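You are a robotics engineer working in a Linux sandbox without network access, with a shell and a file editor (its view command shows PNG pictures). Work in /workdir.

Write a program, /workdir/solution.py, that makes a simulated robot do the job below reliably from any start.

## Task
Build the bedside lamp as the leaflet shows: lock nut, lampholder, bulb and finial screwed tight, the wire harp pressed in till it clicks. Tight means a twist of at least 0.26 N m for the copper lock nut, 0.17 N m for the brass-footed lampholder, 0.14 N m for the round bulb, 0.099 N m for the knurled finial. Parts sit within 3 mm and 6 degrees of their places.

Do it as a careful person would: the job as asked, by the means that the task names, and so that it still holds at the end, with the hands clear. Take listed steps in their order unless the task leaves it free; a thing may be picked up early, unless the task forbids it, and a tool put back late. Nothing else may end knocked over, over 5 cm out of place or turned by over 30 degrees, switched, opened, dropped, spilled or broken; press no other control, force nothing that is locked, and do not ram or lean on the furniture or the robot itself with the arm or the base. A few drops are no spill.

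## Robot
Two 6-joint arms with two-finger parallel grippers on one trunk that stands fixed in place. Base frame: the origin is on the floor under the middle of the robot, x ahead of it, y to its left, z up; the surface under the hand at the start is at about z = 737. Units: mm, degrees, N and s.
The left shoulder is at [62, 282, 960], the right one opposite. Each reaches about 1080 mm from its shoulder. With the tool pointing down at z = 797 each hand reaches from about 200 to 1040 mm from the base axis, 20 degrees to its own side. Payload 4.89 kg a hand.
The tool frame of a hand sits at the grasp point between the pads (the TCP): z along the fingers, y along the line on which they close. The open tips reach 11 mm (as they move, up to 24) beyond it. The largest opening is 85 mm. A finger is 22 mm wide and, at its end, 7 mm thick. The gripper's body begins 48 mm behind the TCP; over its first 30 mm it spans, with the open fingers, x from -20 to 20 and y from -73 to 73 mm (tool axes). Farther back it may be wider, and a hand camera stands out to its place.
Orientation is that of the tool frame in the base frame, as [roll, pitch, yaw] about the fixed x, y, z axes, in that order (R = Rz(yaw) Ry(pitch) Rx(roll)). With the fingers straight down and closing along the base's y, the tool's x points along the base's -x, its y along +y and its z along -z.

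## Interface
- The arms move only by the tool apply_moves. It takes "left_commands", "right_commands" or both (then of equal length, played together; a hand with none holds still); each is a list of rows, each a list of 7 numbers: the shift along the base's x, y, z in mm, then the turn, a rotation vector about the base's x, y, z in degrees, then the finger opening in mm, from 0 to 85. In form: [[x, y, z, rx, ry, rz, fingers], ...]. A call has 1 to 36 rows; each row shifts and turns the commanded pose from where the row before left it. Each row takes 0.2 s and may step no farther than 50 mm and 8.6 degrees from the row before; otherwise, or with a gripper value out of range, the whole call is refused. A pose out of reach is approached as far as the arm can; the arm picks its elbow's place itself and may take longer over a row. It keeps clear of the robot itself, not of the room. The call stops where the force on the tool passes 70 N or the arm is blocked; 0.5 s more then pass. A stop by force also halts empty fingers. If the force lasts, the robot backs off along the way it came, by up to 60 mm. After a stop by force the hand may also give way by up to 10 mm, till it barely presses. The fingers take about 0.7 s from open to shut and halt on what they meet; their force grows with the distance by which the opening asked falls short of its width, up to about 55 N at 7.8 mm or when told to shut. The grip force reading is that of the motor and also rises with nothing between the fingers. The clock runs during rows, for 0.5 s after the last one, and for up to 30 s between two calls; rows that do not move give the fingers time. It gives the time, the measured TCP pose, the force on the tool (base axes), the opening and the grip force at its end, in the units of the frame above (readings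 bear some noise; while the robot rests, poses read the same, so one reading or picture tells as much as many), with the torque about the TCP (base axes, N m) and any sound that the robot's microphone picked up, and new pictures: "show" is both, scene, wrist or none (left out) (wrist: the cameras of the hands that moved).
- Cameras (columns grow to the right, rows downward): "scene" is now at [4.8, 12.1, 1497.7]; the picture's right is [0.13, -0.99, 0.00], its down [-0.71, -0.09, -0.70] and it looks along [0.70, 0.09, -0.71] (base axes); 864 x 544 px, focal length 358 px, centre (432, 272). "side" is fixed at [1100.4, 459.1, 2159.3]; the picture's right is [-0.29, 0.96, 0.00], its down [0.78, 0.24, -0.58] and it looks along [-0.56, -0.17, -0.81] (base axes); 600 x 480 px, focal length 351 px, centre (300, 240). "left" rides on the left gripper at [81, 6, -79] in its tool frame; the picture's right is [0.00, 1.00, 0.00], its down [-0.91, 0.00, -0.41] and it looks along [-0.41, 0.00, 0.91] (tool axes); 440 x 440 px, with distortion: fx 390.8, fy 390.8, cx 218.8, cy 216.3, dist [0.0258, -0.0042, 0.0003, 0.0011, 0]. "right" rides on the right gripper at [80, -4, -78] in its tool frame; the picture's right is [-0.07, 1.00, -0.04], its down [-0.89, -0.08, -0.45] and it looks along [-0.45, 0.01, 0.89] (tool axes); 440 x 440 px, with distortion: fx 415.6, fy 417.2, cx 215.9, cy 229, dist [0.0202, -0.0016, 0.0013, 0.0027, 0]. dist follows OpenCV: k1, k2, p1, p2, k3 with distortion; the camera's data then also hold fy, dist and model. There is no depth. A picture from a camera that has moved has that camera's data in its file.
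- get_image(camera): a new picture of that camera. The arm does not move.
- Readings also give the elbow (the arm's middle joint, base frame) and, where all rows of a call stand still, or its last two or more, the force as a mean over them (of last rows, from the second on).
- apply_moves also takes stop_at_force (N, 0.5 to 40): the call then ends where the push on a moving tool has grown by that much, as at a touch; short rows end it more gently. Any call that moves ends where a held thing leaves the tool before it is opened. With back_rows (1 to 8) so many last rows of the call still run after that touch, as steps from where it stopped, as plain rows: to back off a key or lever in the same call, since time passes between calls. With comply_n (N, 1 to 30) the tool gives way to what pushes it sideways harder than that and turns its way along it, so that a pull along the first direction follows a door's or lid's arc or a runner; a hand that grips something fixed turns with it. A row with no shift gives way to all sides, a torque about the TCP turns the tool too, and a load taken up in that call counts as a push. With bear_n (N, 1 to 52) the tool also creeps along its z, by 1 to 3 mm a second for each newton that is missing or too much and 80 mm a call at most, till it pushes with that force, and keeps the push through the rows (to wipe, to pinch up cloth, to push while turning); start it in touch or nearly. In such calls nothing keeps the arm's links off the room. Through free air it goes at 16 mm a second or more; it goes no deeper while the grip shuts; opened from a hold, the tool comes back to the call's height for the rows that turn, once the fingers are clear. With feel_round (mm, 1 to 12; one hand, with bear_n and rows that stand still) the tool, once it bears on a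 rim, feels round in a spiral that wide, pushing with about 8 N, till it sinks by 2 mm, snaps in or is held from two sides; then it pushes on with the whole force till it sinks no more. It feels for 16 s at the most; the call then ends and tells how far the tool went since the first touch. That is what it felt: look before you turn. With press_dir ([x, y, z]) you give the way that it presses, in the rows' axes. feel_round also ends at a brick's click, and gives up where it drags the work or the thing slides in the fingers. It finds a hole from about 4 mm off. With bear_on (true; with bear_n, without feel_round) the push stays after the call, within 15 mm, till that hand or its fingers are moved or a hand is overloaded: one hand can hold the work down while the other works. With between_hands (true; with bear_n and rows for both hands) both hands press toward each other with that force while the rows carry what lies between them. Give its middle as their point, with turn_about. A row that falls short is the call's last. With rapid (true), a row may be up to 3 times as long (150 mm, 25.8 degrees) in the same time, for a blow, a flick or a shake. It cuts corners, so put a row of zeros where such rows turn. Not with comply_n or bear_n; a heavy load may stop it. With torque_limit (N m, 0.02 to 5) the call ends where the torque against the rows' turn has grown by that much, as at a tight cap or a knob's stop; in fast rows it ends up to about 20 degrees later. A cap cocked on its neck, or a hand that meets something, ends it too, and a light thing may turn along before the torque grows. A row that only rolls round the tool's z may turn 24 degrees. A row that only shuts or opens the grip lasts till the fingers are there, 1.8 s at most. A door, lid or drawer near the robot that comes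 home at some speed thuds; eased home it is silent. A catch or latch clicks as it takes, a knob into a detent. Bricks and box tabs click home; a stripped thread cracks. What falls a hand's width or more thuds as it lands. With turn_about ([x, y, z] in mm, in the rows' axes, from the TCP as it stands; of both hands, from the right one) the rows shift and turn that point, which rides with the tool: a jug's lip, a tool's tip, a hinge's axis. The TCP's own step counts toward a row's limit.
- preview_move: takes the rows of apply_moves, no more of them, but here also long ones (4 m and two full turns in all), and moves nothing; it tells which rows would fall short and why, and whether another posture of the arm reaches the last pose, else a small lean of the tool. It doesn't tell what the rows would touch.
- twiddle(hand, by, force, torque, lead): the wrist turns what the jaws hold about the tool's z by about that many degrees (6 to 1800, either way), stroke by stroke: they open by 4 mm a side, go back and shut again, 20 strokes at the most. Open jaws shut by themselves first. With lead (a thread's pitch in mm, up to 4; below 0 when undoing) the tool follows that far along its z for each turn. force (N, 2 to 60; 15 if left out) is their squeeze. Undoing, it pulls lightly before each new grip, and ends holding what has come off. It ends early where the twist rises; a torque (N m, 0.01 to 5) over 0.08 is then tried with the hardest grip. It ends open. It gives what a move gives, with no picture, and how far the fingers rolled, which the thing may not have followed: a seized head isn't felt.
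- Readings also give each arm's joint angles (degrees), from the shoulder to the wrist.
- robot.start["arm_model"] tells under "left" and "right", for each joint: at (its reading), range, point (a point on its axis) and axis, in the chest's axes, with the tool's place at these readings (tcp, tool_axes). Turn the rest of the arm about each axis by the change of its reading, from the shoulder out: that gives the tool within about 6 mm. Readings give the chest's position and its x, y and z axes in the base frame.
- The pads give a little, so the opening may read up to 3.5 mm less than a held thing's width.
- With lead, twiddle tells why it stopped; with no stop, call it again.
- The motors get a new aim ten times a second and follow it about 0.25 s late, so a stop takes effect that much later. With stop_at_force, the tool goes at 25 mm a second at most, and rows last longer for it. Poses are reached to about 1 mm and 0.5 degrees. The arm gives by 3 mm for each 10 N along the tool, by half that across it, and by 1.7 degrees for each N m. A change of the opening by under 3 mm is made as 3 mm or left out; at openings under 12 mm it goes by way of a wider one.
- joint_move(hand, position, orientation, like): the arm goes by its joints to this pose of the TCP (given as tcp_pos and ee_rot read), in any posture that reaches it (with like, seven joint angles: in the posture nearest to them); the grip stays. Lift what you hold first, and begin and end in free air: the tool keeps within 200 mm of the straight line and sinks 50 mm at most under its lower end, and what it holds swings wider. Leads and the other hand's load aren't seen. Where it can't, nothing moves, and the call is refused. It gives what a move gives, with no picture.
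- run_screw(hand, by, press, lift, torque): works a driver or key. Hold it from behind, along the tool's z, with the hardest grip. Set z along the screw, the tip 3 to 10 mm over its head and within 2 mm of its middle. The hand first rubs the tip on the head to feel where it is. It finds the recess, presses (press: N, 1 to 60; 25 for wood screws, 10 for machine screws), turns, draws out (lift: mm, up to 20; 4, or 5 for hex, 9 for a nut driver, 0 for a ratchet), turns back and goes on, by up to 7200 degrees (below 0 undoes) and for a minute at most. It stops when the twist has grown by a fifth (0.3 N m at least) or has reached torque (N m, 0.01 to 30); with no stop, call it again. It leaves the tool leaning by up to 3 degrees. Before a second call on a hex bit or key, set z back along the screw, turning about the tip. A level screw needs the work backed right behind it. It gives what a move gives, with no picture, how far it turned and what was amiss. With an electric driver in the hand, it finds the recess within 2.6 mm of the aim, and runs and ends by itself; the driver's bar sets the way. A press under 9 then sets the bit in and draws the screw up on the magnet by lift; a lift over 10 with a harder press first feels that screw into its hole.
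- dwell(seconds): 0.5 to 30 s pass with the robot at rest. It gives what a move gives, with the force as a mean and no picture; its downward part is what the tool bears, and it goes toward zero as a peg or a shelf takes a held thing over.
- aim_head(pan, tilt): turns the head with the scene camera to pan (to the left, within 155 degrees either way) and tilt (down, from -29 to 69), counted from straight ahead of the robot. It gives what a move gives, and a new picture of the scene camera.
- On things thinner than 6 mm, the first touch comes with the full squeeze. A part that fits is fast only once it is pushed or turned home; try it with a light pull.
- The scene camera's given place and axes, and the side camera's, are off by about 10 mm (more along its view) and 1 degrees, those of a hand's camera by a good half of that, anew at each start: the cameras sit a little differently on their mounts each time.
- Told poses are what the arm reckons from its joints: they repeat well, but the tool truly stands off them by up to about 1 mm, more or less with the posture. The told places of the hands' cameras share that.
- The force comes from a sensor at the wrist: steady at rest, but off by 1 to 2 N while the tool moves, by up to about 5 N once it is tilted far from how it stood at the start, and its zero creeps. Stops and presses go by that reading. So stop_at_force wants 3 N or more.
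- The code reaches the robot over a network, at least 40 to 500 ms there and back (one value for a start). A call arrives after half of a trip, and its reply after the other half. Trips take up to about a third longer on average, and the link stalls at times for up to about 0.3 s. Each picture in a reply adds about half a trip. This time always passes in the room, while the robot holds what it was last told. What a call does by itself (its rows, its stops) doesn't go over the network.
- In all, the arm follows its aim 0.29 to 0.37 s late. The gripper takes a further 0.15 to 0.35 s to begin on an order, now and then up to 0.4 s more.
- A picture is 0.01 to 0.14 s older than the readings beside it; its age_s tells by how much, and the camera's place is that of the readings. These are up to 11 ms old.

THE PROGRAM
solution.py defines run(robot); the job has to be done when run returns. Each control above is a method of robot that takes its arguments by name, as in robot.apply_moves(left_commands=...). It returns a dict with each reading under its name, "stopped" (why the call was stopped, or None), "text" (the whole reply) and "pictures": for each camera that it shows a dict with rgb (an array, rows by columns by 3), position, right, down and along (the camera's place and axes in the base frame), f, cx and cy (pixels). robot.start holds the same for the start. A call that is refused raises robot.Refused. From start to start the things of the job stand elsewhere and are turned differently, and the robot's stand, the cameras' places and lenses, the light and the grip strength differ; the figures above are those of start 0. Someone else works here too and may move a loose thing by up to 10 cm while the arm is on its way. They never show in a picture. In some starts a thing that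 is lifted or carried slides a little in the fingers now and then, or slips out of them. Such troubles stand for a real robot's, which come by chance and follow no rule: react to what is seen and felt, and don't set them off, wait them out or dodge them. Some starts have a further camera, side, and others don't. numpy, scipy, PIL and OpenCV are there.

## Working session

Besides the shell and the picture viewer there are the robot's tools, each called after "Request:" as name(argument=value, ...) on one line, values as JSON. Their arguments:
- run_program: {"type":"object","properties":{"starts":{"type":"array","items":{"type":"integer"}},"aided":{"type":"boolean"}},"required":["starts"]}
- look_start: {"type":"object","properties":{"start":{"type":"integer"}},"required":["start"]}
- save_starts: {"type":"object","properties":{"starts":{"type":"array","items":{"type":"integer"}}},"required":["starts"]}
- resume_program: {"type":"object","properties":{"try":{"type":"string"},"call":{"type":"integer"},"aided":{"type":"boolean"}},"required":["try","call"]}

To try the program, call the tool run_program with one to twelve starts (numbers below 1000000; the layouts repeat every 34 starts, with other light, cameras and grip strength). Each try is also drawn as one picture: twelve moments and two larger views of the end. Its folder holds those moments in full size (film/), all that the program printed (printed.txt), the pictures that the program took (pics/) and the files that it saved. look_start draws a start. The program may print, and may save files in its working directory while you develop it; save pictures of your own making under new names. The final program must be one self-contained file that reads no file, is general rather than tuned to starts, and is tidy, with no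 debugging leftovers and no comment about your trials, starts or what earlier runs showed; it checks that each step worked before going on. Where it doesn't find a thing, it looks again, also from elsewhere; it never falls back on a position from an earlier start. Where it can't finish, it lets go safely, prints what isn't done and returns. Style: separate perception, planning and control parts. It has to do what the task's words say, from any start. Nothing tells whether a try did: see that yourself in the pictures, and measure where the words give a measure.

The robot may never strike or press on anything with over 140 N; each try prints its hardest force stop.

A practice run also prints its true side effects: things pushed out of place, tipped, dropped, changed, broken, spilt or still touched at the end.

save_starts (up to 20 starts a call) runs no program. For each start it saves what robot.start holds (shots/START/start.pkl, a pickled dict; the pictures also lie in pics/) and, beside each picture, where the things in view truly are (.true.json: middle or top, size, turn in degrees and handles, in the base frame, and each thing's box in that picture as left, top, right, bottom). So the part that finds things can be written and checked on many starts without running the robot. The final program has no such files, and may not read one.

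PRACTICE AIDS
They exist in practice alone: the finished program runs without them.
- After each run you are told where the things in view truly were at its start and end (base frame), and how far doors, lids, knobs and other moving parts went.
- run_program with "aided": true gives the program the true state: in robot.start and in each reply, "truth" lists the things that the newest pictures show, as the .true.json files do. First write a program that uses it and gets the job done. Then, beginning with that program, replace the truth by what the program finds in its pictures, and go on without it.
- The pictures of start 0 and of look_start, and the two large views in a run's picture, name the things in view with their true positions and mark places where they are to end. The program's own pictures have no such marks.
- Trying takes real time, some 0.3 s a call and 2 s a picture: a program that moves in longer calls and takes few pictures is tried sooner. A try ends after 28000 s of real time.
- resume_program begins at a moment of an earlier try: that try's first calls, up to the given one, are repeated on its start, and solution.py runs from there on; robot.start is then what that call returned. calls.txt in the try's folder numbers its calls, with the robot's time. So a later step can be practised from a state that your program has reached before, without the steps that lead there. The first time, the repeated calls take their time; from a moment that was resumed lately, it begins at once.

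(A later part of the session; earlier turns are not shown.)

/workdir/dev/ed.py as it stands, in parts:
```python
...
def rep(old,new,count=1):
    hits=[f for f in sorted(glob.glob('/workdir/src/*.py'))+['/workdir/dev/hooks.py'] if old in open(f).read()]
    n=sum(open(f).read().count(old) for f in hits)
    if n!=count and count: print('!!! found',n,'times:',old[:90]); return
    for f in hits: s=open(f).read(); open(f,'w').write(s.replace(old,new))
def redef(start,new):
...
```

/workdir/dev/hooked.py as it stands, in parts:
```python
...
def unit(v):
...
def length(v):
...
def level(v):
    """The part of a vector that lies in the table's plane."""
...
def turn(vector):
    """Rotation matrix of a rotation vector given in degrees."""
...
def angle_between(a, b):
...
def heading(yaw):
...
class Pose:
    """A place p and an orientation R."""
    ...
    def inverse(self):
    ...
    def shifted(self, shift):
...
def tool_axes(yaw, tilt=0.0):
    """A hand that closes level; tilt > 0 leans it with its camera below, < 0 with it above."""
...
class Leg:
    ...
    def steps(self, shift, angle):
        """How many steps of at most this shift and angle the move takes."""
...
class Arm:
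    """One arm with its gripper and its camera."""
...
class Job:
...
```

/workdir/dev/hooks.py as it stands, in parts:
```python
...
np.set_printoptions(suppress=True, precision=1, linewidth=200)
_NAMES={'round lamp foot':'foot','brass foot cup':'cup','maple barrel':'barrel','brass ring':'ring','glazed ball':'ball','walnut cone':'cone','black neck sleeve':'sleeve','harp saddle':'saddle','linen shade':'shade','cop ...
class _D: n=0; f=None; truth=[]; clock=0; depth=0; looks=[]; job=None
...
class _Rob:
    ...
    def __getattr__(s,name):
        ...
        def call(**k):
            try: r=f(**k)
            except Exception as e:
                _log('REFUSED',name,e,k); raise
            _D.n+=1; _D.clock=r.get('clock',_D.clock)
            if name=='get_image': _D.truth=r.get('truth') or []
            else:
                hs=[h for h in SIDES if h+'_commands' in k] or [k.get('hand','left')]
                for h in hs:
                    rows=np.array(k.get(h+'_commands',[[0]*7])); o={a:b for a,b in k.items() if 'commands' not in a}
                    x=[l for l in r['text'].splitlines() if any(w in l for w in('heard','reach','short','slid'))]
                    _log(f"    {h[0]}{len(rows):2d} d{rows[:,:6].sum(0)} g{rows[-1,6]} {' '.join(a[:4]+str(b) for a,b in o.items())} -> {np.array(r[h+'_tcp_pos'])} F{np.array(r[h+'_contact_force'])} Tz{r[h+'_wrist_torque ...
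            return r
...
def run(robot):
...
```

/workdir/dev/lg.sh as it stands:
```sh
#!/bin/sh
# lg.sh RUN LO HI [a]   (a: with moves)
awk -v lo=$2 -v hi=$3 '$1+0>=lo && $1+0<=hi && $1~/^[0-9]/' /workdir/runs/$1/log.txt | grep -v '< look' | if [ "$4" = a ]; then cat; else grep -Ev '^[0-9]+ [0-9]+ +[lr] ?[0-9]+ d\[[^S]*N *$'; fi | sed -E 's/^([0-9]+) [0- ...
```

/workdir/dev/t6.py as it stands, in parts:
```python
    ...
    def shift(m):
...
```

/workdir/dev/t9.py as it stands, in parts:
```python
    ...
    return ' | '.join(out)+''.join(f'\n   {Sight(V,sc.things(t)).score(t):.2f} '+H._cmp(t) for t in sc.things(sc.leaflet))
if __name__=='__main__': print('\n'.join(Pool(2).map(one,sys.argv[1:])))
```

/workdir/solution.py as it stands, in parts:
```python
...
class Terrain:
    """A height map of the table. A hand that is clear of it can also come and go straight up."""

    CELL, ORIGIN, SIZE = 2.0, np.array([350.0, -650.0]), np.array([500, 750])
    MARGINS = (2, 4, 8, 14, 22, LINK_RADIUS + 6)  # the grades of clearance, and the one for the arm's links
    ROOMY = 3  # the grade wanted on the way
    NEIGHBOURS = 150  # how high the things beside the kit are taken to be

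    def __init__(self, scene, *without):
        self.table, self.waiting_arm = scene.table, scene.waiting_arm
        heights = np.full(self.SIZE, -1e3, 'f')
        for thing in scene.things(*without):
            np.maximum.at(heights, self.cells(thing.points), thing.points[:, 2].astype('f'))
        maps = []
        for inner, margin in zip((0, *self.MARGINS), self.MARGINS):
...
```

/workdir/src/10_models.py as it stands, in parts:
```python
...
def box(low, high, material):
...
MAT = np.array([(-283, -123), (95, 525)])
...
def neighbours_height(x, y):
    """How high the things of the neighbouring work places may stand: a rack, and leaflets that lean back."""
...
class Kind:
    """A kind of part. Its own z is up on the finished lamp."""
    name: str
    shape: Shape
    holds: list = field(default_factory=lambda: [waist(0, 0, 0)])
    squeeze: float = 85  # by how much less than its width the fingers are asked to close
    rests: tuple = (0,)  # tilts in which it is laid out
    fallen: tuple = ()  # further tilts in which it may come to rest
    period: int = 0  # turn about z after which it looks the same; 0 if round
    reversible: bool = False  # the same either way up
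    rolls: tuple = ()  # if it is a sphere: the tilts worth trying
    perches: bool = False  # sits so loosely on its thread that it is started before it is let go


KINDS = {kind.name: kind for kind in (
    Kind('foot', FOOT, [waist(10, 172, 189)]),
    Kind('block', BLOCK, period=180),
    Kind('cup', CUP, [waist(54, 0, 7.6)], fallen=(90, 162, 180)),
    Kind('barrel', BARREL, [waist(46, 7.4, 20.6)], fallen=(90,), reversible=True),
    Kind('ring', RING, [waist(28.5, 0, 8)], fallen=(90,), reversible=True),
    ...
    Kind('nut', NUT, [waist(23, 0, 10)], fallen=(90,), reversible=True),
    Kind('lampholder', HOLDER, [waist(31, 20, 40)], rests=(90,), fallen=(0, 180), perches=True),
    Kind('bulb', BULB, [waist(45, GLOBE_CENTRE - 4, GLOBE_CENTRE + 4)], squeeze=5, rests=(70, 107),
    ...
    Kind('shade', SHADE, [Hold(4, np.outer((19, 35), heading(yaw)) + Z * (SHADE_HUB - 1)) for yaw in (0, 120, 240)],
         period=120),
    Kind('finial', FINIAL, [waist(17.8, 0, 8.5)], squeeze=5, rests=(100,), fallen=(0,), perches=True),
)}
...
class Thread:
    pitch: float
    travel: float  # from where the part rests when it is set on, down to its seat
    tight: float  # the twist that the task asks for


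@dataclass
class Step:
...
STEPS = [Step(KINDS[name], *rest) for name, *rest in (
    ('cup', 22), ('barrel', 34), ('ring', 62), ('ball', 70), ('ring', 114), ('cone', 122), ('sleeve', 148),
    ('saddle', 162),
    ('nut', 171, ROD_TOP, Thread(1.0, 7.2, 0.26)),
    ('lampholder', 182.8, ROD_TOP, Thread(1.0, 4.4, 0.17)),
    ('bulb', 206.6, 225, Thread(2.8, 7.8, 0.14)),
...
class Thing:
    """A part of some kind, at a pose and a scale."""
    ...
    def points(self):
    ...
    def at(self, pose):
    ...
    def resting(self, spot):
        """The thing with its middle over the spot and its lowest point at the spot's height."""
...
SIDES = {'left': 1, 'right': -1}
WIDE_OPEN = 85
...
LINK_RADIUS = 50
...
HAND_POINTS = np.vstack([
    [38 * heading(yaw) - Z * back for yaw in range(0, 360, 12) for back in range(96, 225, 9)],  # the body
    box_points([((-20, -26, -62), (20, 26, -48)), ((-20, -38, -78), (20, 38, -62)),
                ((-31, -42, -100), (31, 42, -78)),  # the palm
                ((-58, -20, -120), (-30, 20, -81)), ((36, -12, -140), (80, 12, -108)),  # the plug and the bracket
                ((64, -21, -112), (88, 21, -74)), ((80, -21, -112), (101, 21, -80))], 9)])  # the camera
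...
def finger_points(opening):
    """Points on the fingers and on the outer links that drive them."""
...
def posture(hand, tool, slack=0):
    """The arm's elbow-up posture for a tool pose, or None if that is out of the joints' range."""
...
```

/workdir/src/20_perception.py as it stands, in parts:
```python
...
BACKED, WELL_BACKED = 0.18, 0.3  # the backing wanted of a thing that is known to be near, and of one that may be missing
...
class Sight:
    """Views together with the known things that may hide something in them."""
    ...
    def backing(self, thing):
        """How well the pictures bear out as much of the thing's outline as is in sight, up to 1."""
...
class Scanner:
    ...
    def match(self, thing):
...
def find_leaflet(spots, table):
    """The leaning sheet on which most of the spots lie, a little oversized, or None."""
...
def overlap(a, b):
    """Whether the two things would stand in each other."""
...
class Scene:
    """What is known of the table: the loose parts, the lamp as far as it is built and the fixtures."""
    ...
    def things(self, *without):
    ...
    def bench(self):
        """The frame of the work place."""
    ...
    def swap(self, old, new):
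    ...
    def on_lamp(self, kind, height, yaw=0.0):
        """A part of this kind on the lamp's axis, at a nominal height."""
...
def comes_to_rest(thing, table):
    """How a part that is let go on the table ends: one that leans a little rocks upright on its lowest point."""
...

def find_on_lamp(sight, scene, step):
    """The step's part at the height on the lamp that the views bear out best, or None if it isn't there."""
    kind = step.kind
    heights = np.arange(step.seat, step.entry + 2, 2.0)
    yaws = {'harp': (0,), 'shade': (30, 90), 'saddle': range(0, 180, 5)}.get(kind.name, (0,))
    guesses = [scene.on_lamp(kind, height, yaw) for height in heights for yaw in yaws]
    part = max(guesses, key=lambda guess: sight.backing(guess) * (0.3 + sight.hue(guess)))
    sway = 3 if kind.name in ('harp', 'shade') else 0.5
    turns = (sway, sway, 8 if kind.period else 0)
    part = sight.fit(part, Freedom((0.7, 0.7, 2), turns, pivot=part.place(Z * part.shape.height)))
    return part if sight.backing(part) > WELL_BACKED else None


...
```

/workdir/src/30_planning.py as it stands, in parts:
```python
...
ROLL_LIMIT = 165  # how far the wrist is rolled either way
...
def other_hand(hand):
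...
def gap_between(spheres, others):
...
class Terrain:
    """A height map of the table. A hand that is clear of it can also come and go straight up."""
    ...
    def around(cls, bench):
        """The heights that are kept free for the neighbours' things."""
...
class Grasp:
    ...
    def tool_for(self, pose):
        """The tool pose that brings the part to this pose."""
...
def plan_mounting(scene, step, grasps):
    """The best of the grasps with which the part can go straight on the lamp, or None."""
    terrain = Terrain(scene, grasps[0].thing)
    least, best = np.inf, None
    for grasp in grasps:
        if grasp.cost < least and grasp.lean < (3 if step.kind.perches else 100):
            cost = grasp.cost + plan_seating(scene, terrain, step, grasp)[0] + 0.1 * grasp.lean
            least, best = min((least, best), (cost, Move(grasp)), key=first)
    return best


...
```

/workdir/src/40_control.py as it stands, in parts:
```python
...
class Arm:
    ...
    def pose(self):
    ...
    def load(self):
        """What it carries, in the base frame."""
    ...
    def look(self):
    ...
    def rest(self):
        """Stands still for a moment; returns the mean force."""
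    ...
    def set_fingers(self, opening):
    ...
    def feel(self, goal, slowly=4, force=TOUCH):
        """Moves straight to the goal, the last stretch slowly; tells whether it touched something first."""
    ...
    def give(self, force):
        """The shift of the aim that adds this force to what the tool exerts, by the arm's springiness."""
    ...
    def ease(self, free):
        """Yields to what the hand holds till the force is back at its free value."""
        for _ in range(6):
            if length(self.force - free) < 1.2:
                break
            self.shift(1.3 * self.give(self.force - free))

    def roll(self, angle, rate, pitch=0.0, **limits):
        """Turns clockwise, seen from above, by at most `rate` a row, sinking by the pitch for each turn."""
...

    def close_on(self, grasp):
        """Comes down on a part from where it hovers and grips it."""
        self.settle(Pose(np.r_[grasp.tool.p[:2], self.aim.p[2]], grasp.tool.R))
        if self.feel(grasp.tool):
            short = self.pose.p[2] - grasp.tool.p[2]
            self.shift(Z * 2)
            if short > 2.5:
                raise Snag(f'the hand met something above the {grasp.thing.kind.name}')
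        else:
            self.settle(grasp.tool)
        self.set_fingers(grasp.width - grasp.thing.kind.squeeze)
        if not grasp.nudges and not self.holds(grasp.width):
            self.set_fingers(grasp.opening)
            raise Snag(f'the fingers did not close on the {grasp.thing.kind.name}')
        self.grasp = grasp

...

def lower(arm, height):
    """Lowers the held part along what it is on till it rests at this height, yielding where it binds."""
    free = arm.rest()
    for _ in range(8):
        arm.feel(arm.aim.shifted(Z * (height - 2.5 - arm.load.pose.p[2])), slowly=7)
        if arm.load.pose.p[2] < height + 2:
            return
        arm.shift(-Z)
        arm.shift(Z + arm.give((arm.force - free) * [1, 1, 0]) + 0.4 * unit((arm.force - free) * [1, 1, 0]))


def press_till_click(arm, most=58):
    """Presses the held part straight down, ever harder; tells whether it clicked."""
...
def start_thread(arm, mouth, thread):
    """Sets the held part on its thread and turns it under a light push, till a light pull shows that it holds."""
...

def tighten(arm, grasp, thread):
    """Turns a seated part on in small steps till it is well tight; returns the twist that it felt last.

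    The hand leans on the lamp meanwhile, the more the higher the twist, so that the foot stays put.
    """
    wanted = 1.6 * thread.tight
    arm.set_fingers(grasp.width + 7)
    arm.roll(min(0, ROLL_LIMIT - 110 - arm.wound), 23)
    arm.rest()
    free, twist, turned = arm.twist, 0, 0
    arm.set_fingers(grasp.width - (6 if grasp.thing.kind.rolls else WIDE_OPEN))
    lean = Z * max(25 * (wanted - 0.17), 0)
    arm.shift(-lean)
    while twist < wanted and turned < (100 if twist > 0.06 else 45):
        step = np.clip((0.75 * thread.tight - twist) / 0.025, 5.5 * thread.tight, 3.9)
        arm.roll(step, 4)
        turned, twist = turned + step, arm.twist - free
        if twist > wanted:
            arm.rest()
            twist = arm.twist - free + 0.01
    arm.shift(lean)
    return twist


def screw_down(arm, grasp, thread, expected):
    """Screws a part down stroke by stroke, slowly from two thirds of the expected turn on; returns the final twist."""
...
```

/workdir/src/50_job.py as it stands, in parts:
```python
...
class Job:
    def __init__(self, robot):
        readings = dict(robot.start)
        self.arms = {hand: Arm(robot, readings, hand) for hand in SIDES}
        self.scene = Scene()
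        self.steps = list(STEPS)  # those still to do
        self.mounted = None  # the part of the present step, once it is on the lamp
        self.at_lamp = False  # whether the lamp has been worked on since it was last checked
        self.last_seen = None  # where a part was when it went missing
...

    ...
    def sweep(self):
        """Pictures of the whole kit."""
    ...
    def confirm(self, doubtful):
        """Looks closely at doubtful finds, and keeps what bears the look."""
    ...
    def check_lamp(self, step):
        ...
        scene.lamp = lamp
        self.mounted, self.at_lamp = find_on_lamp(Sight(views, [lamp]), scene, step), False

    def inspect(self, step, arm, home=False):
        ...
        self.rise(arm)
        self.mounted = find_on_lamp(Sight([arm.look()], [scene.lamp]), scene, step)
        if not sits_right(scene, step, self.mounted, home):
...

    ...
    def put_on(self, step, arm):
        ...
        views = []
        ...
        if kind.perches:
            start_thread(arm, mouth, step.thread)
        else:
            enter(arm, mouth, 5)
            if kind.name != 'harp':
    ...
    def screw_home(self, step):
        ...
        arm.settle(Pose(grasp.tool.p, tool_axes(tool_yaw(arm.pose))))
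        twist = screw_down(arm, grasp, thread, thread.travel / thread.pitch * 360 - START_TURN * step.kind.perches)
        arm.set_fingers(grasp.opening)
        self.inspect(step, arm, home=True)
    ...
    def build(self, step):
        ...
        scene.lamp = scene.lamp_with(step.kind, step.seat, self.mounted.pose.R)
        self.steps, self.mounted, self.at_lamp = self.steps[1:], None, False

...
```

```bash
cd /workdir && cat > dev/tw.sh <<'EOF'
#!/bin/sh
# tw.sh RUN LO HI : twist curve
/workdir/dev/lg.sh $1 $2 $3 a | grep -E "^[0-9]+ [lr] ?[0-9]" | awk -v k=${4:-1} '{match($0,/d\[[^]]*\]/); d=substr($0,RSTART,RLENGTH); n=split(d,a," "); gsub(/\]/,"",a[n]); s+=a[n]; match($0,/Tz[-0-9.]*/); t=substr($0,RSTART+2,RLENGTH-2); if (NR%k==0) printf "%.0f:%d ", -s, t*100}'; echo
EOF
chmod +x dev/tw.sh; dev/lg.sh 022_start43 318 325 a | cut -c1-120; dev/tw.sh 022_start43 324 372; dev/lg.sh 022_start43 371 384 a | cut -c1-120;  dev/tw.sh 022_start43 383 473 3; dev/tw.sh 022_start43 484 592 4; dev/tw.sh 022_start43 603 653 2;  dev/lg.sh 022_start43 658 671 a | cut -c1-120; echo holder; dev/tw.sh 022_start43 769 784; echo bulb; dev/tw.sh 022_start43 879 891; echo finial;  dev/tw.sh 022_start43 1089 1222 3; ls -l --time-style=full-iso runs/022_start43/pics/*.png | awk '{print $7,$9}' | sed -n '1p;10p;20p;40p' 
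```

```text
318 r36 d[0 0 -0.8 0 0 -282.9] g17.2 torq0.08 -> [750.7 -140.7 918.5] F[0.6 0.9 -0.3] Tz-0.06 w21.2 30.0N STOP:row 36 (r
318 > tighten 
319 r 1 d[0 0 0 0 0 0] g28.2 -> [750.7 -140.7 918.5] F[0.7 1 -0.1] Tz0.01 w28.4 0.1N 
320 r 3 d[0 0 0 0 0 56.7] g28.2 -> [750.7 -140.7 918.6] F[0.7 1.1 -0.4] Tz0.00 w28.4 0.1N 
321 r 3 d[0 0 0 0 0 0] g28.2 -> [750.7 -140.7 918.7] F[0.8 0.8 -0.4] Tz0.01 w28.4 0.1N 
322 r 1 d[0 0 0 0 0 0] g0.0 -> [750.8 -140.6 918.7] F[1.4 1.8 0] Tz0.03 w22.0 67.0N 
323 r 4 d[0 0 -6.1 0 0 0] g0.0 -> [750.8 -140.6 918.7] F[-1.5 0.4 11.6] Tz0.03 w22.0 66.9N 
324 r 1 d[0 0 0 0 0 -3.9] g0.0 -> [750.8 -140.6 918.7] F[-1.3 0.5 11.9] Tz0.10 w22.0 66.6N 
325 r 1 d[0 0 0 0 0 -3.9] g0.0 -> [750.8 -140.6 918.7] F[-1.1 0.6 11.5] Tz0.13 w22.0 66.6N 
4:10 8:13 11:13 14:13 17:14 19:15 22:16 23:17 25:17 26:16 28:17 29:17 31:19 32:20 34:20 35:21 36:21 38:21 39:22 41:24 42:24 43:23 45:25 46:24 48:27 49:26 50:27 52:27 53:30 55:27 56:28 57:31 59:31 60:30 62:34 63:28 64:34 66:33 67:33 69:28 70:33 71:31 73:28 74:26 76:17 77:18 78:16 80:12 84:2 
371 r 1 d[0 0 0 0 0 -1.8] g0.0 -> [751.1 -140.3 917.6] F[-1.9 0.1 9.1] Tz0.12 w22.0 66.6N 
372 r 1 d[0 0 0 0 0 -3.4] g0.0 -> [751.1 -140.4 917.4] F[1.6 0 9] Tz0.02 w21.6 66.5N 
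373 r 4 d[0 0 6.1 0 0 0] g0.0 -> [751.1 -140.4 917.4] F[3.6 1.1 0.1] Tz0.01 w21.6 66.9N 
373 < tighten 0.01
374 r 1 d[0 0 0 0 0 0] g28.2 -> [751.2 -140.6 918.5] F[0.4 1 -0.3] Tz0.01 w28.0 0.1N 
375 r14 d[0 0 0 0 0 303.3] g28.2 -> [750.5 -140.4 918.2] F[0.1 1 -0.5] Tz0.02 w28.0 0.1N 
376 r 1 d[0 0 0 0 0 0] g17.2 -> [750.5 -140.4 918.2] F[0.1 1 -0.4] Tz0.02 w22.0 37.8N 
377 r36 d[0 0 -0.8 0 0 -282.9] g17.2 torq0.08 -> [750.5 -140.4 918.2] F[0.6 1 0.1] Tz-0.13 w22.0 38.8N STOP:row 2 (right
377 > tighten 
378 r 1 d[0 0 0 0 0 0] g28.2 -> [750.5 -140.4 918.2] F[0.5 1 -0.2] Tz0.01 w28.0 0.1N 
379 r 1 d[0 0 0 0 0 0] g28.2 -> [750.5 -140.4 918.1] F[0.3 1 -0.4] Tz0.01 w28.0 0.0N 
380 r 3 d[0 0 0 0 0 0] g28.2 -> [750.5 -140.4 918.2] F[0.4 0.7 -0.1] Tz0.01 w28.0 0.0N 
381 r 1 d[0 0 0 0 0 0] g0.0 -> [750.5 -140.4 918.2] F[0.1 0.9 0.2] Tz0.00 w22.0 66.6N 
382 r 4 d[0 0 -6.1 0 0 0] g0.0 -> [750.5 -140.4 918.2] F[-1.9 -0.1 11.7] Tz0.04 w22.0 67.2N 
383 r 1 d[0 0 0 0 0 -3.9] g0.0 -> [750.4 -140.3 918.2] F[-1.8 -0.3 11.5] Tz0.36 w22.0 66.8N 
384 r 1 d[0 0 0 0 0 -1.4] g0.0 -> [750.6 -140.3 918.1] F[-1.8 0.2 11.6] Tz0.35 w22.0 66.6N 
7:33 11:23 16:11 28:38 32:36 36:41 39:41 42:28 45:39 47:41 50:50 52:31 54:39 57:52 59:32 61:54 63:33 66:50 67:32 70:49 71:33 74:28 77:40 80:36 84:45 87:42 91:40 94:28 97:49 99:43 
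8:20 19:7 25:50 28:49 31:55 34:43 36:47 39:28 42:31 45:30 48:33 50:31 53:28 56:26 59:28 63:53 66:44 69:44 71:44 74:51 77:53 80:39 83:37 87:41 90:30 94:41 100:45 
8:1 13:39 14:32 16:34 17:36 19:32 20:38 21:33 23:39 26:56 27:55 28:52 30:56 31:50 33:56 34:54 35:49 37:52 38:50 40:48 41:40 44:40 47:28 49:26 52:18 
658 r36 d[0 0 -0.8 0 0 -282.9] g17.2 torq0.08 -> [750.3 -140.6 918.1] F[0.5 0.3 -0.8] Tz0.02 w21.6 35.4N STOP:row 2 (rig
658 > tighten 
659 r 1 d[0 0 0 0 0 0] g28.2 -> [750.2 -140.6 918.1] F[0.8 1.2 -0.6] Tz0.02 w28.4 0.1N 
660 r 1 d[0 0 0 0 0 0] g28.2 -> [750.2 -140.6 918.1] F[0.6 1 -0.7] Tz0.00 w28.4 0.1N 
661 r 3 d[0 0 0 0 0 0] g28.2 -> [750.3 -140.6 918.1] F[0.8 1 -0.5] Tz0.02 w28.4 0.2N 
662 r 1 d[0 0 0 0 0 0] g0.0 -> [750.3 -140.6 918.1] F[0.9 0.8 -0.2] Tz0.04 w21.2 66.6N 
663 r 4 d[0 0 -6.1 0 0 0] g0.0 -> [750.3 -140.6 918.1] F[-1.4 0.3 11.1] Tz0.11 w21.2 66.6N 
664 r 1 d[0 0 0 0 0 -3.9] g0.0 -> [750.6 -140.2 918] F[-0.5 0.7 11.4] Tz0.62 w21.6 66.5N 
665 r 3 d[0 0 0 0 0 0] g0.0 -> [750.6 -140.2 918] F[0 1.4 10.4] Tz0.40 w21.6 66.4N 
666 r 1 d[0 0 0 0 0 -1.4] g0.0 -> [750.7 -140 918] F[-0.8 0.2 10.6] Tz0.57 w21.6 66.8N 
667 r 3 d[0 0 0 0 0 0] g0.0 -> [750.7 -140 918] F[-1.3 -0.1 11.7] Tz0.41 w21.6 66.7N 
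668 r 1 d[0 0 0 0 0 -1.4] g0.0 -> [750.8 -139.9 918] F[1.9 0.5 10.1] Tz0.64 w21.6 66.3N 
669 r 3 d[0 0 0 0 0 0] g0.0 -> [750.8 -139.9 918] F[1.8 1 10.5] Tz0.43 w21.6 66.6N 
670 r 4 d[0 0 6.1 0 0 0] g0.0 -> [750.6 -140.2 918] F[0.8 0.1 -0.5] Tz0.14 w21.6 66.9N 
670 < tighten 0.42
670 < screw_down 0.42
671 r 1 d[0 0 0 0 0 0] g32.2 -> [750.6 -140.2 918] F[0.6 0.8 -0.2] Tz0.01 w32.0 0.0N 
holder
-0:8 -0:6 4:15 5:14 6:16 7:16 8:15 8:15 9:17 10:16 11:17 12:17 13:25 14:52 14:45 14:33 
bulb
-0:1 -0:1 4:17 5:17 6:16 6:16 7:17 8:16 9:17 10:16 10:42 10:38 10:34 
finial
3:17 4:19 4:8 6:21 6:9 7:18 8:9 8:17 9:10 10:18 10:10 12:17 12:9 13:18 14:10 14:20 15:12 16:19 16:12 18:20 18:12 19:31 20:10 20:18 21:11 22:18 22:13 24:34 24:10 25:18 26:12 26:19 27:12 28:22 28:11 30:34 30:11 31:19 32:14 32:19 33:15 34:20 34:14 36:19 
00:00:00.000000000 runs/022_start43/pics/1002_left.png
00:00:00.000000000 runs/022_start43/pics/1037_right.png
00:00:00.000000000 runs/022_start43/pics/1092_right.png
00:00:00.000000000 runs/022_start43/pics/749_right.png
```

```bash
cd /workdir && cat > /tmp/e.py <<'EOF'
from ed import *
redef('def tighten(','''
def tighten(arm, grasp, thread):
    """Turns a seated part on in small steps till it is well tight; returns the twist that two steps in a row reached.

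    The hand leans on the lamp meanwhile, so that the foot stays put. No torque limit is used here,
    as the wrist turns back a little after such a stop.
    """
    arm.set_fingers(grasp.width + 7)
    arm.roll(min(0, ROLL_LIMIT - 110 - arm.wound), 23)
    arm.rest()
    free, twists, reached = arm.twist, [0], 0
    arm.set_fingers(grasp.width - (6 if grasp.thing.kind.rolls else WIDE_OPEN))
    arm.shift(-Z * thread.lean)
    while reached < 1.4 * thread.tight + 0.12 and len(twists) * thread.nudge < (100 if reached > 0.06 else 30):
        arm.roll(thread.nudge, 4)
        twists.append(arm.twist - free)
        reached = max(reached, min(twists[-2:]))
    arm.shift(Z * thread.lean)
    return reached
''')
rep('''    tight: float  # the twist that the task asks for
''','''    tight: float  # the twist that the task asks for
    nudge: float = 1.5  # the step of the last turns
    lean: float = 1.5  # how far the hand's aim is lowered during them
''')
rep("Thread(1.0, 7.2, 0.26)","Thread(1.0, 7.2, 0.26, nudge=3.5, lean=6)")
redef('def lower(','''
def lower(arm, height):
    """Lowers the held part along what it is on till it rests at this height, yielding where it binds."""
    free = arm.rest()
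    for attempt in range(8):
        arm.feel(arm.aim.shifted(Z * (height - 2.5 - arm.load.pose.p[2])), slowly=7)
        if arm.load.pose.p[2] < height + 2 + min(attempt, 2):
            break
        arm.shift(-Z)
        binding = level(arm.force - free)
        arm.shift(Z + arm.give(binding) + 0.4 * unit(binding))
''')
rep('''    perches: bool = False  # sits so loosely on its thread that it is started before it is let go
''','''    perches: bool = False  # sits so loosely on its thread that it is started before it is let go
    most_lean: float = 100  # of the hand that sets it on the lamp
''')
rep("fallen=(0, 180), perches=True),","fallen=(0, 180), perches=True, most_lean=3),")
rep("fallen=(0,), perches=True),","fallen=(0,), perches=True, most_lean=3),")
rep("         period=120),","         period=120, most_lean=12),")
rep("grasp.lean < (3 if step.kind.perches else 100)","grasp.lean < step.kind.most_lean")
rep('''def find_on_lamp(sight, scene, step):
    """The step's part at the height on the lamp that the views bear out best, or None if it isn't there."""''','''def find_on_lamp(sight, scene, step, felt):
    """The step's part at the height on the lamp that the views bear out best; None if it is neither felt nor seen."""''')
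rep("    return part if sight.backing(part) > WELL_BACKED else None","    return part if sight.backing(part) > (BACKED / 2 if felt else WELL_BACKED) else None")
rep("find_on_lamp(Sight(views, [lamp]), scene, step), False","find_on_lamp(Sight(views, [lamp]), scene, step, self.threaded), False")
rep("find_on_lamp(Sight([arm.look()], [scene.lamp]), scene, step)","find_on_lamp(Sight([arm.look()], [scene.lamp]), scene, step, self.threaded)")
rep('''        self.at_lamp = False  # whether''','''        self.threaded = False  # whether its thread has been felt to hold it
        self.at_lamp = False  # whether''')
rep('''            start_thread(arm, mouth, step.thread)
''','''            start_thread(arm, mouth, step.thread)
            self.threaded = True
''')
rep('''        twist = screw_down(arm, grasp, thread, thread.travel / thread.pitch * 360 - START_TURN * step.kind.perches)
''','''        self.threaded = False
        twist = screw_down(arm, grasp, thread, thread.travel / thread.pitch * 360 - START_TURN * step.kind.perches)
        self.threaded = True
''')
rep("self.steps, self.mounted, self.at_lamp = self.steps[1:], None, False","self.steps, self.mounted, self.threaded, self.at_lamp = self.steps[1:], None, False, False")
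EOF
dev/py /tmp/e.py; sed -n 1,40p dev/t6.py; ls shots | tr '\n' ' '; dev/lg.sh 022_start43 702 718 a | cut -c1-125;  dev/lg.sh 022_start43 733 748 a | cut -c1-125
```

```text
# offline planning over all layouts from the true start states
from data import *
import json
from multiprocessing import Pool
cv2.setNumThreads(1)
def scene_of(s):
    seen={};rng=np.random.default_rng(s)
    for f in glob.glob(f'shots/{s%34}/pics/*.true.json'):
        for t in json.load(open(f))['things']: seen[(t['name'],tuple(t['centre']))]=t
    T=[(NAMES[t['name']],t) for t in seen.values() if t['name'] in NAMES];f=dict(T)['foot'];sc=Scene(f['foot_top_z'][0]);sc.scale=(f['size'][0]+f['size'][2])/314
    for n,t in T:
        k=KINDS[n];R=turn(Z*(t['yaw'] if t['tilt']<20 else rng.uniform(0,360)))@turn(X*t['tilt']*(t['tilt']>20));th=Thing(k,Pose(t['centre']-R@k.shape.middle*sc.scale,R),sc.scale)
        th=th.resting(np.r_[th.middle[:2],sc.table+4*(n=='harp')])
        if n=='foot': sc.lamp=th
        else: sc.loose.append(th)
        if n=='harp': sc.block=Thing(KINDS['block'],Pose(th.place([30.5,0,-4]),R),sc.scale)
    b=sc.block;up=unit(b.pose.R@[0,.58,.81]);o=b.pose([-205,110,0])
    sc.leaflet=find_leaflet(o+rng.uniform(-192,192,(300,1))*b.pose.R[:,0]+rng.uniform(20,280,(300,1))*up,sc.table)
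    sc.area=cv2.convexHull(np.vstack([t.footprint for t in sc.things(sc.leaflet)]));return sc
def one(s):
    sc=scene_of(s);out=[f'{s:2}'];t0=time.time()
    def route(h,a,b,w,load,*wo):
        o=other_hand(h);T=Terrain(sc,*wo)
        if plan_route(T,h,a,b,w,load,(sc.waiting_arm or posture(o,parking(o))).spheres): return ''
        if os.environ.get('V'):
            for P in (a,b):
                print(s,h,P.p,posture(h,P,180).joints.round(),[(r,q and (int(T.clearance(q,w)[0]),int(T.clearance(q,w)[1]),load and int(T.grade(q.tool(load.points))))) for r in (0,45,80,120,160,200,250,320) for q in [posture(h,P.shifted(Z*r))]])
        return 'NOROUTE'
    def take(g):
        out.append(f'{g.hand[0].upper()}{g.lean*np.sign(-g.held.pose.axis[0]):.0f}'+('h%d'%g.thing.kind.holds.index(g.hold))*(g.hold.cost>0)+(f'({g.cost:.0f})' if g.cost>75 else '')+route(g.hand,parking(g.hand),g.tool,g.opening,None))
    def shift(m):
        g,goal=m.grasp,m.goal;th=g.thing;take(g)
        if g.nudges: out.append('~');new=th.at(g.tool@g.held.pose)
        else:
            out.append('>'+route(g.hand,g.tool,g.tool_for(goal),g.width,g.held,th));new=th.at(goal)
            if 5<new.tilt<30:out.append(f't{new.tilt:.0f}');new=new.at(Pose(goal.p)).resting(np.r_[goal.p[:2],sc.table])
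        sc.swap(th,new);return new
    def room(th):
        harp=next((t for t in sc.loose if t.kind.name=='harp' and t is not th),None);p=harp and length(harp.middle-th.middle)<230 and plan_harp_aside(sc,harp,th)
        if p:
0 1 10 11 12 13 14 15 16 17 18 19 2 20 21 22 23 24 25 26 27 28 29 3 30 31 32 33 34 35 36 37 38 39 4 5 6 7 8 9 702 r 5 d[0 0 -19.1 0 0 0] g0.0 -> [749.8 -141.3 951.1] F[1.1 0.8 -0.3] Tz0.02 w28.4 67.4N 
703 r 3 d[0 0 0 0 0 0] g0.0 -> [749.8 -141.3 951.2] F[0.9 0.9 -0.7] Tz0.02 w28.4 67.1N 
704 r13 d[0 0 -12 0 0 0] g0.0 stop4 -> [750.3 -140.3 944.9] F[2.4 2.5 -0.1] Tz0.02 w28.4 67.1N STOP:row 8 (right touch
705 r 3 d[0 0 -0.8 0 0 0] g0.0 -> [750.3 -140.8 945] F[2 3.7 -1.3] Tz0.02 w28.4 66.7N 
706 r13 d[0 0 -0.3 0 0 -100] g0.0 -> [750.5 -140.5 944.6] F[2.1 4.8 0.7] Tz0.04 w28.4 66.9N 
707 r 3 d[0.3 0.9 0.6 0 0 0] g0.0 -> [750.7 -140.2 944.5] F[2.2 1.1 -0.8] Tz-0.01 w28.4 67.0N 
708 r 3 d[0.3 0 0 0 0 0] g0.0 -> [750.7 -140.2 944.6] F[2.1 1.1 -0.4] Tz-0.01 w28.4 66.9N 
709 r 3 d[0.3 0 0.1 0 0 0] g0.0 -> [750.7 -140.2 944.6] F[2.4 0.8 -0.7] Tz0.00 w28.4 67.1N 
710 r 3 d[0.3 0 0 0 0 0] g0.0 -> [750.7 -140.2 944.6] F[2.1 1.2 -0.7] Tz0.00 w28.4 66.9N 
711 r 3 d[0.3 0.1 0 0 0 0] g0.0 -> [750.8 -140.2 944.6] F[-2 0.2 -0.1] Tz0.04 w28.4 67.0N 
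712 r 3 d[-0.6 -0.2 0.3 0 0 0] g0.0 -> [750.8 -140.2 944.6] F[0.3 0.4 -3.2] Tz0.03 w28.4 67.2N 
713 r 3 d[0 0 2.2 0 0 0] g0.0 -> [750.8 -140.2 944.6] F[0.7 0.5 -8.9] Tz0.03 w28.4 66.4N 
714 r 3 d[0 -0.1 -3.6 0 0 0] g0.0 -> [750.8 -140.2 944.6] F[0.3 0.3 1.2] Tz0.03 w28.4 67.2N 
715 r 3 d[-0.1 -0.1 0.8 0 0 0] g0.0 -> [750.7 -140.3 944.6] F[1.3 3.4 -0.3] Tz0.01 w28.4 66.6N 
716 r 3 d[0.1 0.6 0.2 0 0 0] g0.0 -> [750.7 -140.2 944.6] F[1 1.1 -0.4] Tz0.03 w28.4 66.6N 
716 < start_thread None
717 r 1 d[0 0 0 0 0 0] g39.6 -> [750.7 -140.2 944.6] F[0.7 0.9 -0.2] Tz0.02 w40.0 0.0N 
718 r 7 d[0 0 45 0 0 0] g39.6 -> [750.5 -140.5 989.1] F[1 1.1 -1] Tz0.00 w40.0 0.0N 
733 r 2 d[0 0 0 0 -0.2 0] g39.6 -> [751.2 -140.4 943.2] F[0.8 1 -0.1] Tz0.02 w40.0 0.1N 
733 > screw_down 
733 > centre_by_touch 
734 r 1 d[0 0 0 0 0 0] g35.6 -> [751.2 -140.4 943.1] F[0.7 0.7 -0.4] Tz0.03 w36.0 0.1N 
735 r 3 d[0 0 0 0 0 -55.3] g35.6 -> [751.1 -140.4 943.1] F[0.6 1.1 0.3] Tz0.03 w36.0 0.0N 
736 r 3 d[0 0 0 0 0 0] g35.6 -> [751.1 -140.4 943.1] F[0.6 0.9 -0.1] Tz0.03 w36.0 0.1N 
737 r 1 d[0 0 0 0 0 0] g24.6 -> [751.2 -140.4 943.2] F[0.9 0.9 0.1] Tz0.02 w28.4 30.9N 
738 r 3 d[0 0 0 0 0 0] g24.6 -> [751.2 -140.4 943.2] F[0.8 1 -0.2] Tz0.02 w28.4 30.8N 
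739 r 1 d[0 0 0 0 0 0] g35.6 -> [751.2 -140.4 943.2] F[0.6 0.9 -0.2] Tz0.03 w35.2 0.1N 
740 r 4 d[0 0 0 0 0 89.8] g35.6 -> [751.2 -140.4 943.1] F[0.6 0.8 -0.3] Tz0.01 w35.2 0.0N 
741 r 3 d[0 0 0 0 0 0] g35.6 -> [751.2 -140.4 943.2] F[0.7 0.8 -0.4] Tz0.02 w35.2 0.1N 
742 r 1 d[0 0 0 0 0 0] g24.6 -> [751.2 -140.3 943.2] F[0.5 1 -0.6] Tz0.00 w28.4 25.7N 
743 r 3 d[0 0 0 0 0 0] g24.6 -> [751.2 -140.3 943.2] F[0.8 0.6 -0.4] Tz-0.01 w28.4 25.2N 
743 < centre_by_touch None
744 r 1 d[0 0 0 0 0 0] g35.6 -> [751.2 -140.3 943.2] F[0.4 0.9 -0.4] Tz0.01 w35.2 0.1N 
745 r 1 d[0 0 0 0 0 -0.1] g35.6 -> [751.3 -140.3 943.3] F[0.6 0.8 -0.2] Tz0.01 w35.2 0.1N 
746 r 1 d[0 0 0 0 0 0] g24.6 -> [751.2 -140.3 943.3] F[0.8 1.2 -0.2] Tz0.00 w28.4 25.7N 
747 r15 d[0 0 -0.9 0 0 -330] g24.6 torq0.08 -> [751.1 -140.5 942.4] F[1.1 1.3 0.1] Tz0.02 w28.4 25.7N 
748 r 1 d[0 0 0 0 0 0] g35.6 -> [751.1 -140.5 942.5] F[1 1.1 -0.1] Tz0.01 w35.2 0.2N 
```

```bash
cd /workdir && cat > /tmp/e.py <<'EOF'
from ed import *
rep('''        for _ in range(6):
            if length(self.force - free) < 1.2:
                break
            self.shift(1.3 * self.give(self.force - free))''','''        for _ in range(5):
            if length(self.force - free) < 1.8:
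                break
            self.shift(1.1 * self.give(self.force - free))''')
EOF
dev/py /tmp/e.py; cat > dev/dry.py <<'EOF'
"""dry.py MODE SEEDS... : the real Job on a kinematic robot with true perception. MODE: n normal, m moved, s slips"""
import sys,glob,os,json,time,io,contextlib,traceback
_src=''.join(open(f).read() for f in sorted(glob.glob('/workdir/src/*.py')))
open('/workdir/dev/dry_src.py','w').write(_src)
import dry_src as S
from dry_src import *
from scipy.spatial import cKDTree
from multiprocessing import Pool
cv2.setNumThreads(1);np.set_printoptions(suppress=True,precision=0,linewidth=200)
NAMES={'round lamp foot':'foot','brass foot cup':'cup','maple barrel':'barrel','brass ring':'ring','glazed ball':'ball','walnut cone':'cone','black neck sleeve':'sleeve','harp saddle':'saddle','linen shade':'shade','copper lock nut':'nut','brass-footed lampholder':'lampholder','round bulb':'bulb','wire harp':'harp','knurled finial':'finial'}
def scene_of(s):
    seen={};rng=np.random.default_rng(s)
    for f in glob.glob(f'/workdir/shots/{s%34}/pics/*.true.json'):
        for t in json.load(open(f))['things']: seen[(t['name'],tuple(t['centre']))]=t
    T=[(NAMES[t['name']],t) for t in seen.values() if t['name'] in NAMES];f=dict(T)['foot'];sc=Scene();sc.table=f['foot_top_z'][0];sc.scale=(f['size'][0]+f['size'][2])/314
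    for n,t in T:
        k=KINDS[n];R=turn(Z*(t['yaw'] if t['tilt']<20 else rng.uniform(0,360)))@turn(X*t['tilt']*(t['tilt']>20));th=Thing(k,Pose(t['centre']-R@k.shape.middle*sc.scale,R),sc.scale)
        th=th.resting(np.r_[th.middle[:2],sc.table+4*(n=='harp')])
        if n=='foot': sc.lamp=th
        else: sc.loose.append(th)
        if n=='harp':
            R=R if R[1,0]<0 else turn(Z*180)@R
            sc.block=Thing(KINDS['block'],Pose(th.pose.p+R@[30.5*sc.scale,0,-4],R),sc.scale)
    b=sc.block;up=unit(b.pose.R@[0,.58,.81]);o=b.pose([-205,110,0])
    sc.leaflet=find_leaflet(o+rng.uniform(-192,192,(300,1))*b.pose.R[:,0]+rng.uniform(20,280,(300,1))*up,sc.table)
    sc.surroundings=Terrain.around(sc.bench)
    need=Counter(st.kind for st in STEPS)-Counter(t.kind for t in sc.loose)
    for k in need.elements(): sc.loose.append(scatter(sc,Thing(k,Pose(sc.lamp.pose.p,turn(X*k.rests[0])),sc.scale),200,rng))
    return sc
def scatter(sc,th,far,rng,tilt=None):
    for i in range(300):
        R=turn(Z*rng.uniform(0,360))@turn(X*tilt) if tilt is not None else turn(Z*rng.uniform(-30,30))@th.pose.R
        t=th.at(Pose(R=R)).resting(np.r_[th.middle[:2],sc.table]+heading(rng.uniform(0,360))*rng.uniform(0.3,1)*(far+i))
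        q=sc.bench.inverse(t.middle)[:2]
        if (q>MAT[0]+t.reach*.7).all() and (q<MAT[1]-t.reach*.7).all() and all(cKDTree(o.points[::3,:2]).query(t.points[::3,:2])[0].min()>4 and not overlap(t,o) for o in sc.things(th) if length(o.middle-t.middle)<o.reach+t.reach+9): return t
    return th
class W: pass
class Rob:
    class Refused(Exception): pass
    def __init__(s):
        s.pose={'left':Pose([594,295,1080],tool_axes(0)),'right':Pose([631,-189,1039],tool_axes(0))};s.w={h:85 for h in SIDES};s.held={h:None for h in SIDES};s.clock=0;s.start=s.read()
    def read(s,stopped=None):
        r={'text':'','stopped':stopped}
        for h,p in s.pose.items(): r.update({h+'_tcp_pos':p.p,h+'_ee_rot':Rotation.from_matrix(p.R).as_euler('xyz',degrees=True),h+'_grip_width':s.w[h],h+'_contact_force':[0,0,0],h+'_wrist_torque':[0,0,0]})
        return r
    def hit(s,h):
        p=s.pose[h];st=posture(h,p,180);o=other_hand(h)
        if not posture(h,p,8): note('RANGE')
        if gap_between(st.spheres,posture(o,s.pose[o],180).spheres)<-5: note('ARMS')
        P=p(np.vstack([finger_points(round(s.w[h])),HAND_POINTS]));L=s.held[h] and p(s.held[h].points[::5])
        if P[:,2].min()<W.sc.table-0.5 and not s.held[h]: note('TABLE')
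        q=W.sc.bench.inverse(P)
        if (q[:,2]<neighbours_height(q[:,0],q[:,1])-3).any(): note('NEIGHBOUR')
        for t in W.sc.things():
            if length(t.middle-p.p)>t.reach+420: continue
            if not hasattr(t,'kd'): t.kd=cKDTree(t.points);t.box=(t.points.min(0)-3,t.points.max(0)+3)
            near=lambda Q:(lambda A:len(A) and t.kd.query(A,distance_upper_bound=3)[0].min()<1.3)(Q[((Q>t.box[0])&(Q<t.box[1])).all(1)])
            if t.kd.query(st.links,distance_upper_bound=60)[0].min()<LINK_RADIUS-4: note('LINK-'+t.kind.name)
            if near(P) and not (s.held[h] and t is W.sc.lamp and W.pressing): note('HAND-'+t.kind.name)
            if L is not None and near(L) and not (t.kind.name=='block' and s.held[h].kind.name=='harp') and not (t is W.sc.lamp and length(level(p(s.held[h].pose.p)-t.pose.p))<3): note('LOAD-'+t.kind.name)
    def apply_moves(s,stop_at_force=None,torque_limit=None,**k):
        (key,rows),=k.items();h=key[:-9];s.clock+=0.9+0.2*len(rows);sc=W.sc;W.pressing=bool(stop_at_force)
        for r in rows:
            if length(r[:3])>50 or length(r[3:6])>(24 if angle_between(np.abs(r[3:6]),np.abs(s.pose[h].axis))<3 else 8.6): raise s.Refused(str(r))
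            s.pose[h]=p=Pose(s.pose[h].p+r[:3],turn(r[3:6])@s.pose[h].R)
            if s.held[h] and r[6]>s.w[h]+2:
                t=s.held[h].at(p@s.held[h].pose);s.held[h]=None
                if t.kind.name=='foot': sc.lamp=t.at(Pose(np.r_[t.pose.p[:2],sc.table],t.pose.R))
                elif length(level(t.pose.p-sc.lamp.pose.p))<5: W.on=t.at(Pose(sc.on_lamp(t.kind,W.job.steps[0].landing).pose.p,t.pose.R));s.pose[h]=p.shifted(W.on.pose.p-t.pose.p);W.job.arms[h].aim=s.pose[h]
                else:
                    dz=0 if t.kind.name=='harp' else sc.table-t.points[:,2].min();t=t.at(t.pose.shifted(Z*dz));s.pose[h]=W.job.arms[h].aim=p.shifted(Z*dz)
                    sc.swap(None,t if t.kind.name=='harp' else comes_to_rest(t,sc.table))
            if not s.held[h]:
                g=W.grasp
                if g and r[6]<g.width:
                    t=true(g.thing);W.grasp=None;s.w[h]=g.width;s.held[h]=g.held
                    if t is sc.lamp: sc.lamp=None
                    else: sc.swap(t,None)
                else: s.w[h]=r[6]
            s.hit(h)
            if s.held[h] and W.mode=='s' and W.slips<2 and s.held[h].kind.name!='foot' and length(r[:3])>8 and W.rng.random()<0.008:
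                t=s.held[h].at(p@s.held[h].pose);s.held[h]=None;s.w[h]=r[6];W.slips+=1;o=t.kind.rests+t.kind.fallen;tilt=o[W.rng.integers(len(o))]
                sc.swap(None,scatter(sc,t,100,W.rng,tilt));note(f'<slip{tilt}>');return s.read('the held thing left the tool')
        return s.read()
def note(x):
    if not W.out or x not in W.out[-2:]: W.out.append(x)
def true(th):
    c=[t for t in W.sc.things() if t.kind.name==th.kind.name and length(t.middle-th.middle)<15];return c[0] if c else None
class Srch:
    def __init__(s,v,known): s.known=list(known);s.sight=None;s.v=v
    def claim(s,t): s.known.append(t)
    def find(s,kind,scene,tilts,freedom=None,hints=()):
        if not s.v: note('NOVIEWS')
        c=[t for t in W.sc.things() if t.kind.name==kind.name and s.v and not any(k.kind is t.kind and length(k.middle-t.middle)<9 for k in s.known)]
        c.sort(key=lambda t:length(t.middle-hints[0].middle) if hints else 0)
        return (0.5,c[0].at(c[0].pose)) if c else (0,None)
def survey(job):
    job.sweep();sc=job.scene=copy.copy(W.sc);sc.loose=[t.at(t.pose) for t in sc.loose];job.confirm([t for t in sc.loose if t.kind.name in('bulb','finial','saddle')])
def screw(arm,g,th,*a):
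    arm.set_fingers(g.width+7);arm.roll(-ROLL_LIMIT-arm.wound,23);arm.shift(-Z*th.travel);arm.roll(2*ROLL_LIMIT,23);W.on=W.on.at(W.on.pose.shifted(-Z*th.travel));return 0.5
def wrapm(cls,name,pre):
    f=getattr(cls,name)
    def g(*a,**k): pre(*a,**k);return f(*a,**k)
    setattr(cls,name,g)
def on_take(job,g):
    W.out.append(f'{g.hand[0].upper()}{g.lean:.0f}'+('['+g.thing.kind.name[:3]+']')*(g.thing.kind is not job.steps[0].kind)+'~'*g.nudges+(f'({g.cost:.0f})' if g.cost>75 else ''))
    t=true(g.thing)
    if W.mode=='m' and t and t.kind.name!='harp' and W.rng.random()<0.15:
        n=scatter(W.sc,t,100,W.rng);note('<mv>')
        if t is W.sc.lamp: W.sc.lamp=n
        else: W.sc.swap(t,n)
def on_build(job,st):
    if W.step is not st:
        W.out.append('|'+st.kind.name[:3]);W.step=st
        if W.on: W.sc.lamp=job.scene.lamp.at(job.scene.lamp.pose);W.on=None
S.Sight=lambda *a:None;S.Search=Srch;Arm.look=lambda s:1;Job.survey=survey
S.sight_resting=lambda s,t:(lambda x:x and t.at(x.pose))(true(t))
S.harp_in=lambda b,s:(0,None);S.locate_lamp=lambda s,l:(0.6,l) if true(l) else (0,l);S.locate_held=lambda v,h:(0.6,h);S.centre_on_lamp=lambda s,sc,p:p;S.find_on_lamp=lambda *a:W.on
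S.start_thread=lambda arm,m,t:arm.feel(arm.grasp.tool_for(m));S.press_till_click=lambda arm:arm.feel(arm.aim.shifted(-Z*8)) or True;S.screw_down=screw
wrapm(Arm,'close_on',lambda a,g:setattr(W,'grasp',g));wrapm(Job,'take',on_take);wrapm(Job,'build',on_build)
def one(a):
    W.mode,s=a;W.sc=scene_of(s);W.rng=np.random.default_rng(s+7);W.out=[];W.grasp=W.on=W.step=None;W.slips=0;t0=time.process_time();r=Rob();W.job=Job(r)
    S.print=lambda x:W.out.append('{'+x[6:-1].replace('the ','')+'}') if x.startswith('Snag') else None
    try: W.job.run()
    except Exception: W.out.append(traceback.format_exc()[-500:])
    txt=' '.join(W.out)
    import re
    if not os.environ.get('V'): txt=re.sub(r'\|\w+ [LR]\d+( [LR]\d+)? *(?=\||$)','',txt)
    return f"{s} {'FAIL' if W.job.steps else 'ok'} {r.clock:.0f}s/{time.process_time()-t0:.0f} {txt}"
if __name__=='__main__':
    seeds=[x for a in sys.argv[2:] for x in (range(*map(int,a.split(':'))) if ':' in a else [int(a)])]
    with Pool(2) as p:
        for r in p.imap(one,[(sys.argv[1],s) for s in seeds]): print(r[:int(os.environ.get('C',420))],flush=True)
EOF
cat dev/py; time V=1 dev/py dev/dry.py n 0 9
```

```text
#!/bin/sh
cd /workdir; OMP_NUM_THREADS=1 PYTHONPATH=/workdir/dev:$PYTHONPATH exec python3 "$@"
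0 FAIL 80s/3 |cup **k): pre(*a,**k);return f(*a,**k)
                   ~~~^^^^^^^^
  File "/workdir/dev/dry.py", line 106, in on_take
    W.out.append(f'{g.hand[0].upper()}{g.lean:.0f}'+('['+g.thing.kind.name[:3]+']')*(g.thing.kind is not job.steps[0].kind)+'~'*g.nudges+(f'({g.cost:.0f})' if g.cost>75 else ''))
                                                                                                          
9 FAIL 84s/3 |cup **k): pre(*a,**k);return f(*a,**k)
                   ~~~^^^^^^^^
  File "/workdir/dev/dry.py", line 106, in on_take
    W.out.append(f'{g.hand[0].upper()}{g.lean:.0f}'+('['+g.thing.kind.name[:3]+']')*(g.thing.kind is not job.steps[0].kind)+'~'*g.nudges+(f'({g.cost:.0f})' if g.cost>75 else ''))
                                                                                                          
real	0m4.154s
user	0m6.674s
sys	0m0.190s
```

```bash
cd /workdir && sed -i "s/'~'\*g.nudges/'~'*bool(g.nudges)/" dev/dry.py && time V=1 dev/py dev/dry.py n 0 9
```

```text
0 ok 882s/36 |cup L45 |bar R45 |rin R40 |bal L0[foo] R50 |rin R35 |con L45 |sle L5 |sad R0 |nut L10 |lam R50 L0 |bul R80 |har R40 |sha L0 |fin R80 NEIGHBOUR L0 HAND-foot
9 ok 917s/36 |cup R40 |bar L45 |rin L15[foo] L35 |bal L30 |rin R15 |con R25 |sle R0 |sad R40 |nut R0 |lam L60 R0 |bul R49 |har R0 |sha L30 R0 |fin L80 NEIGHBOUR L0 R0 HAND-foot
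real	0m37.753s
user	1m13.559s
sys	0m0.464s
```

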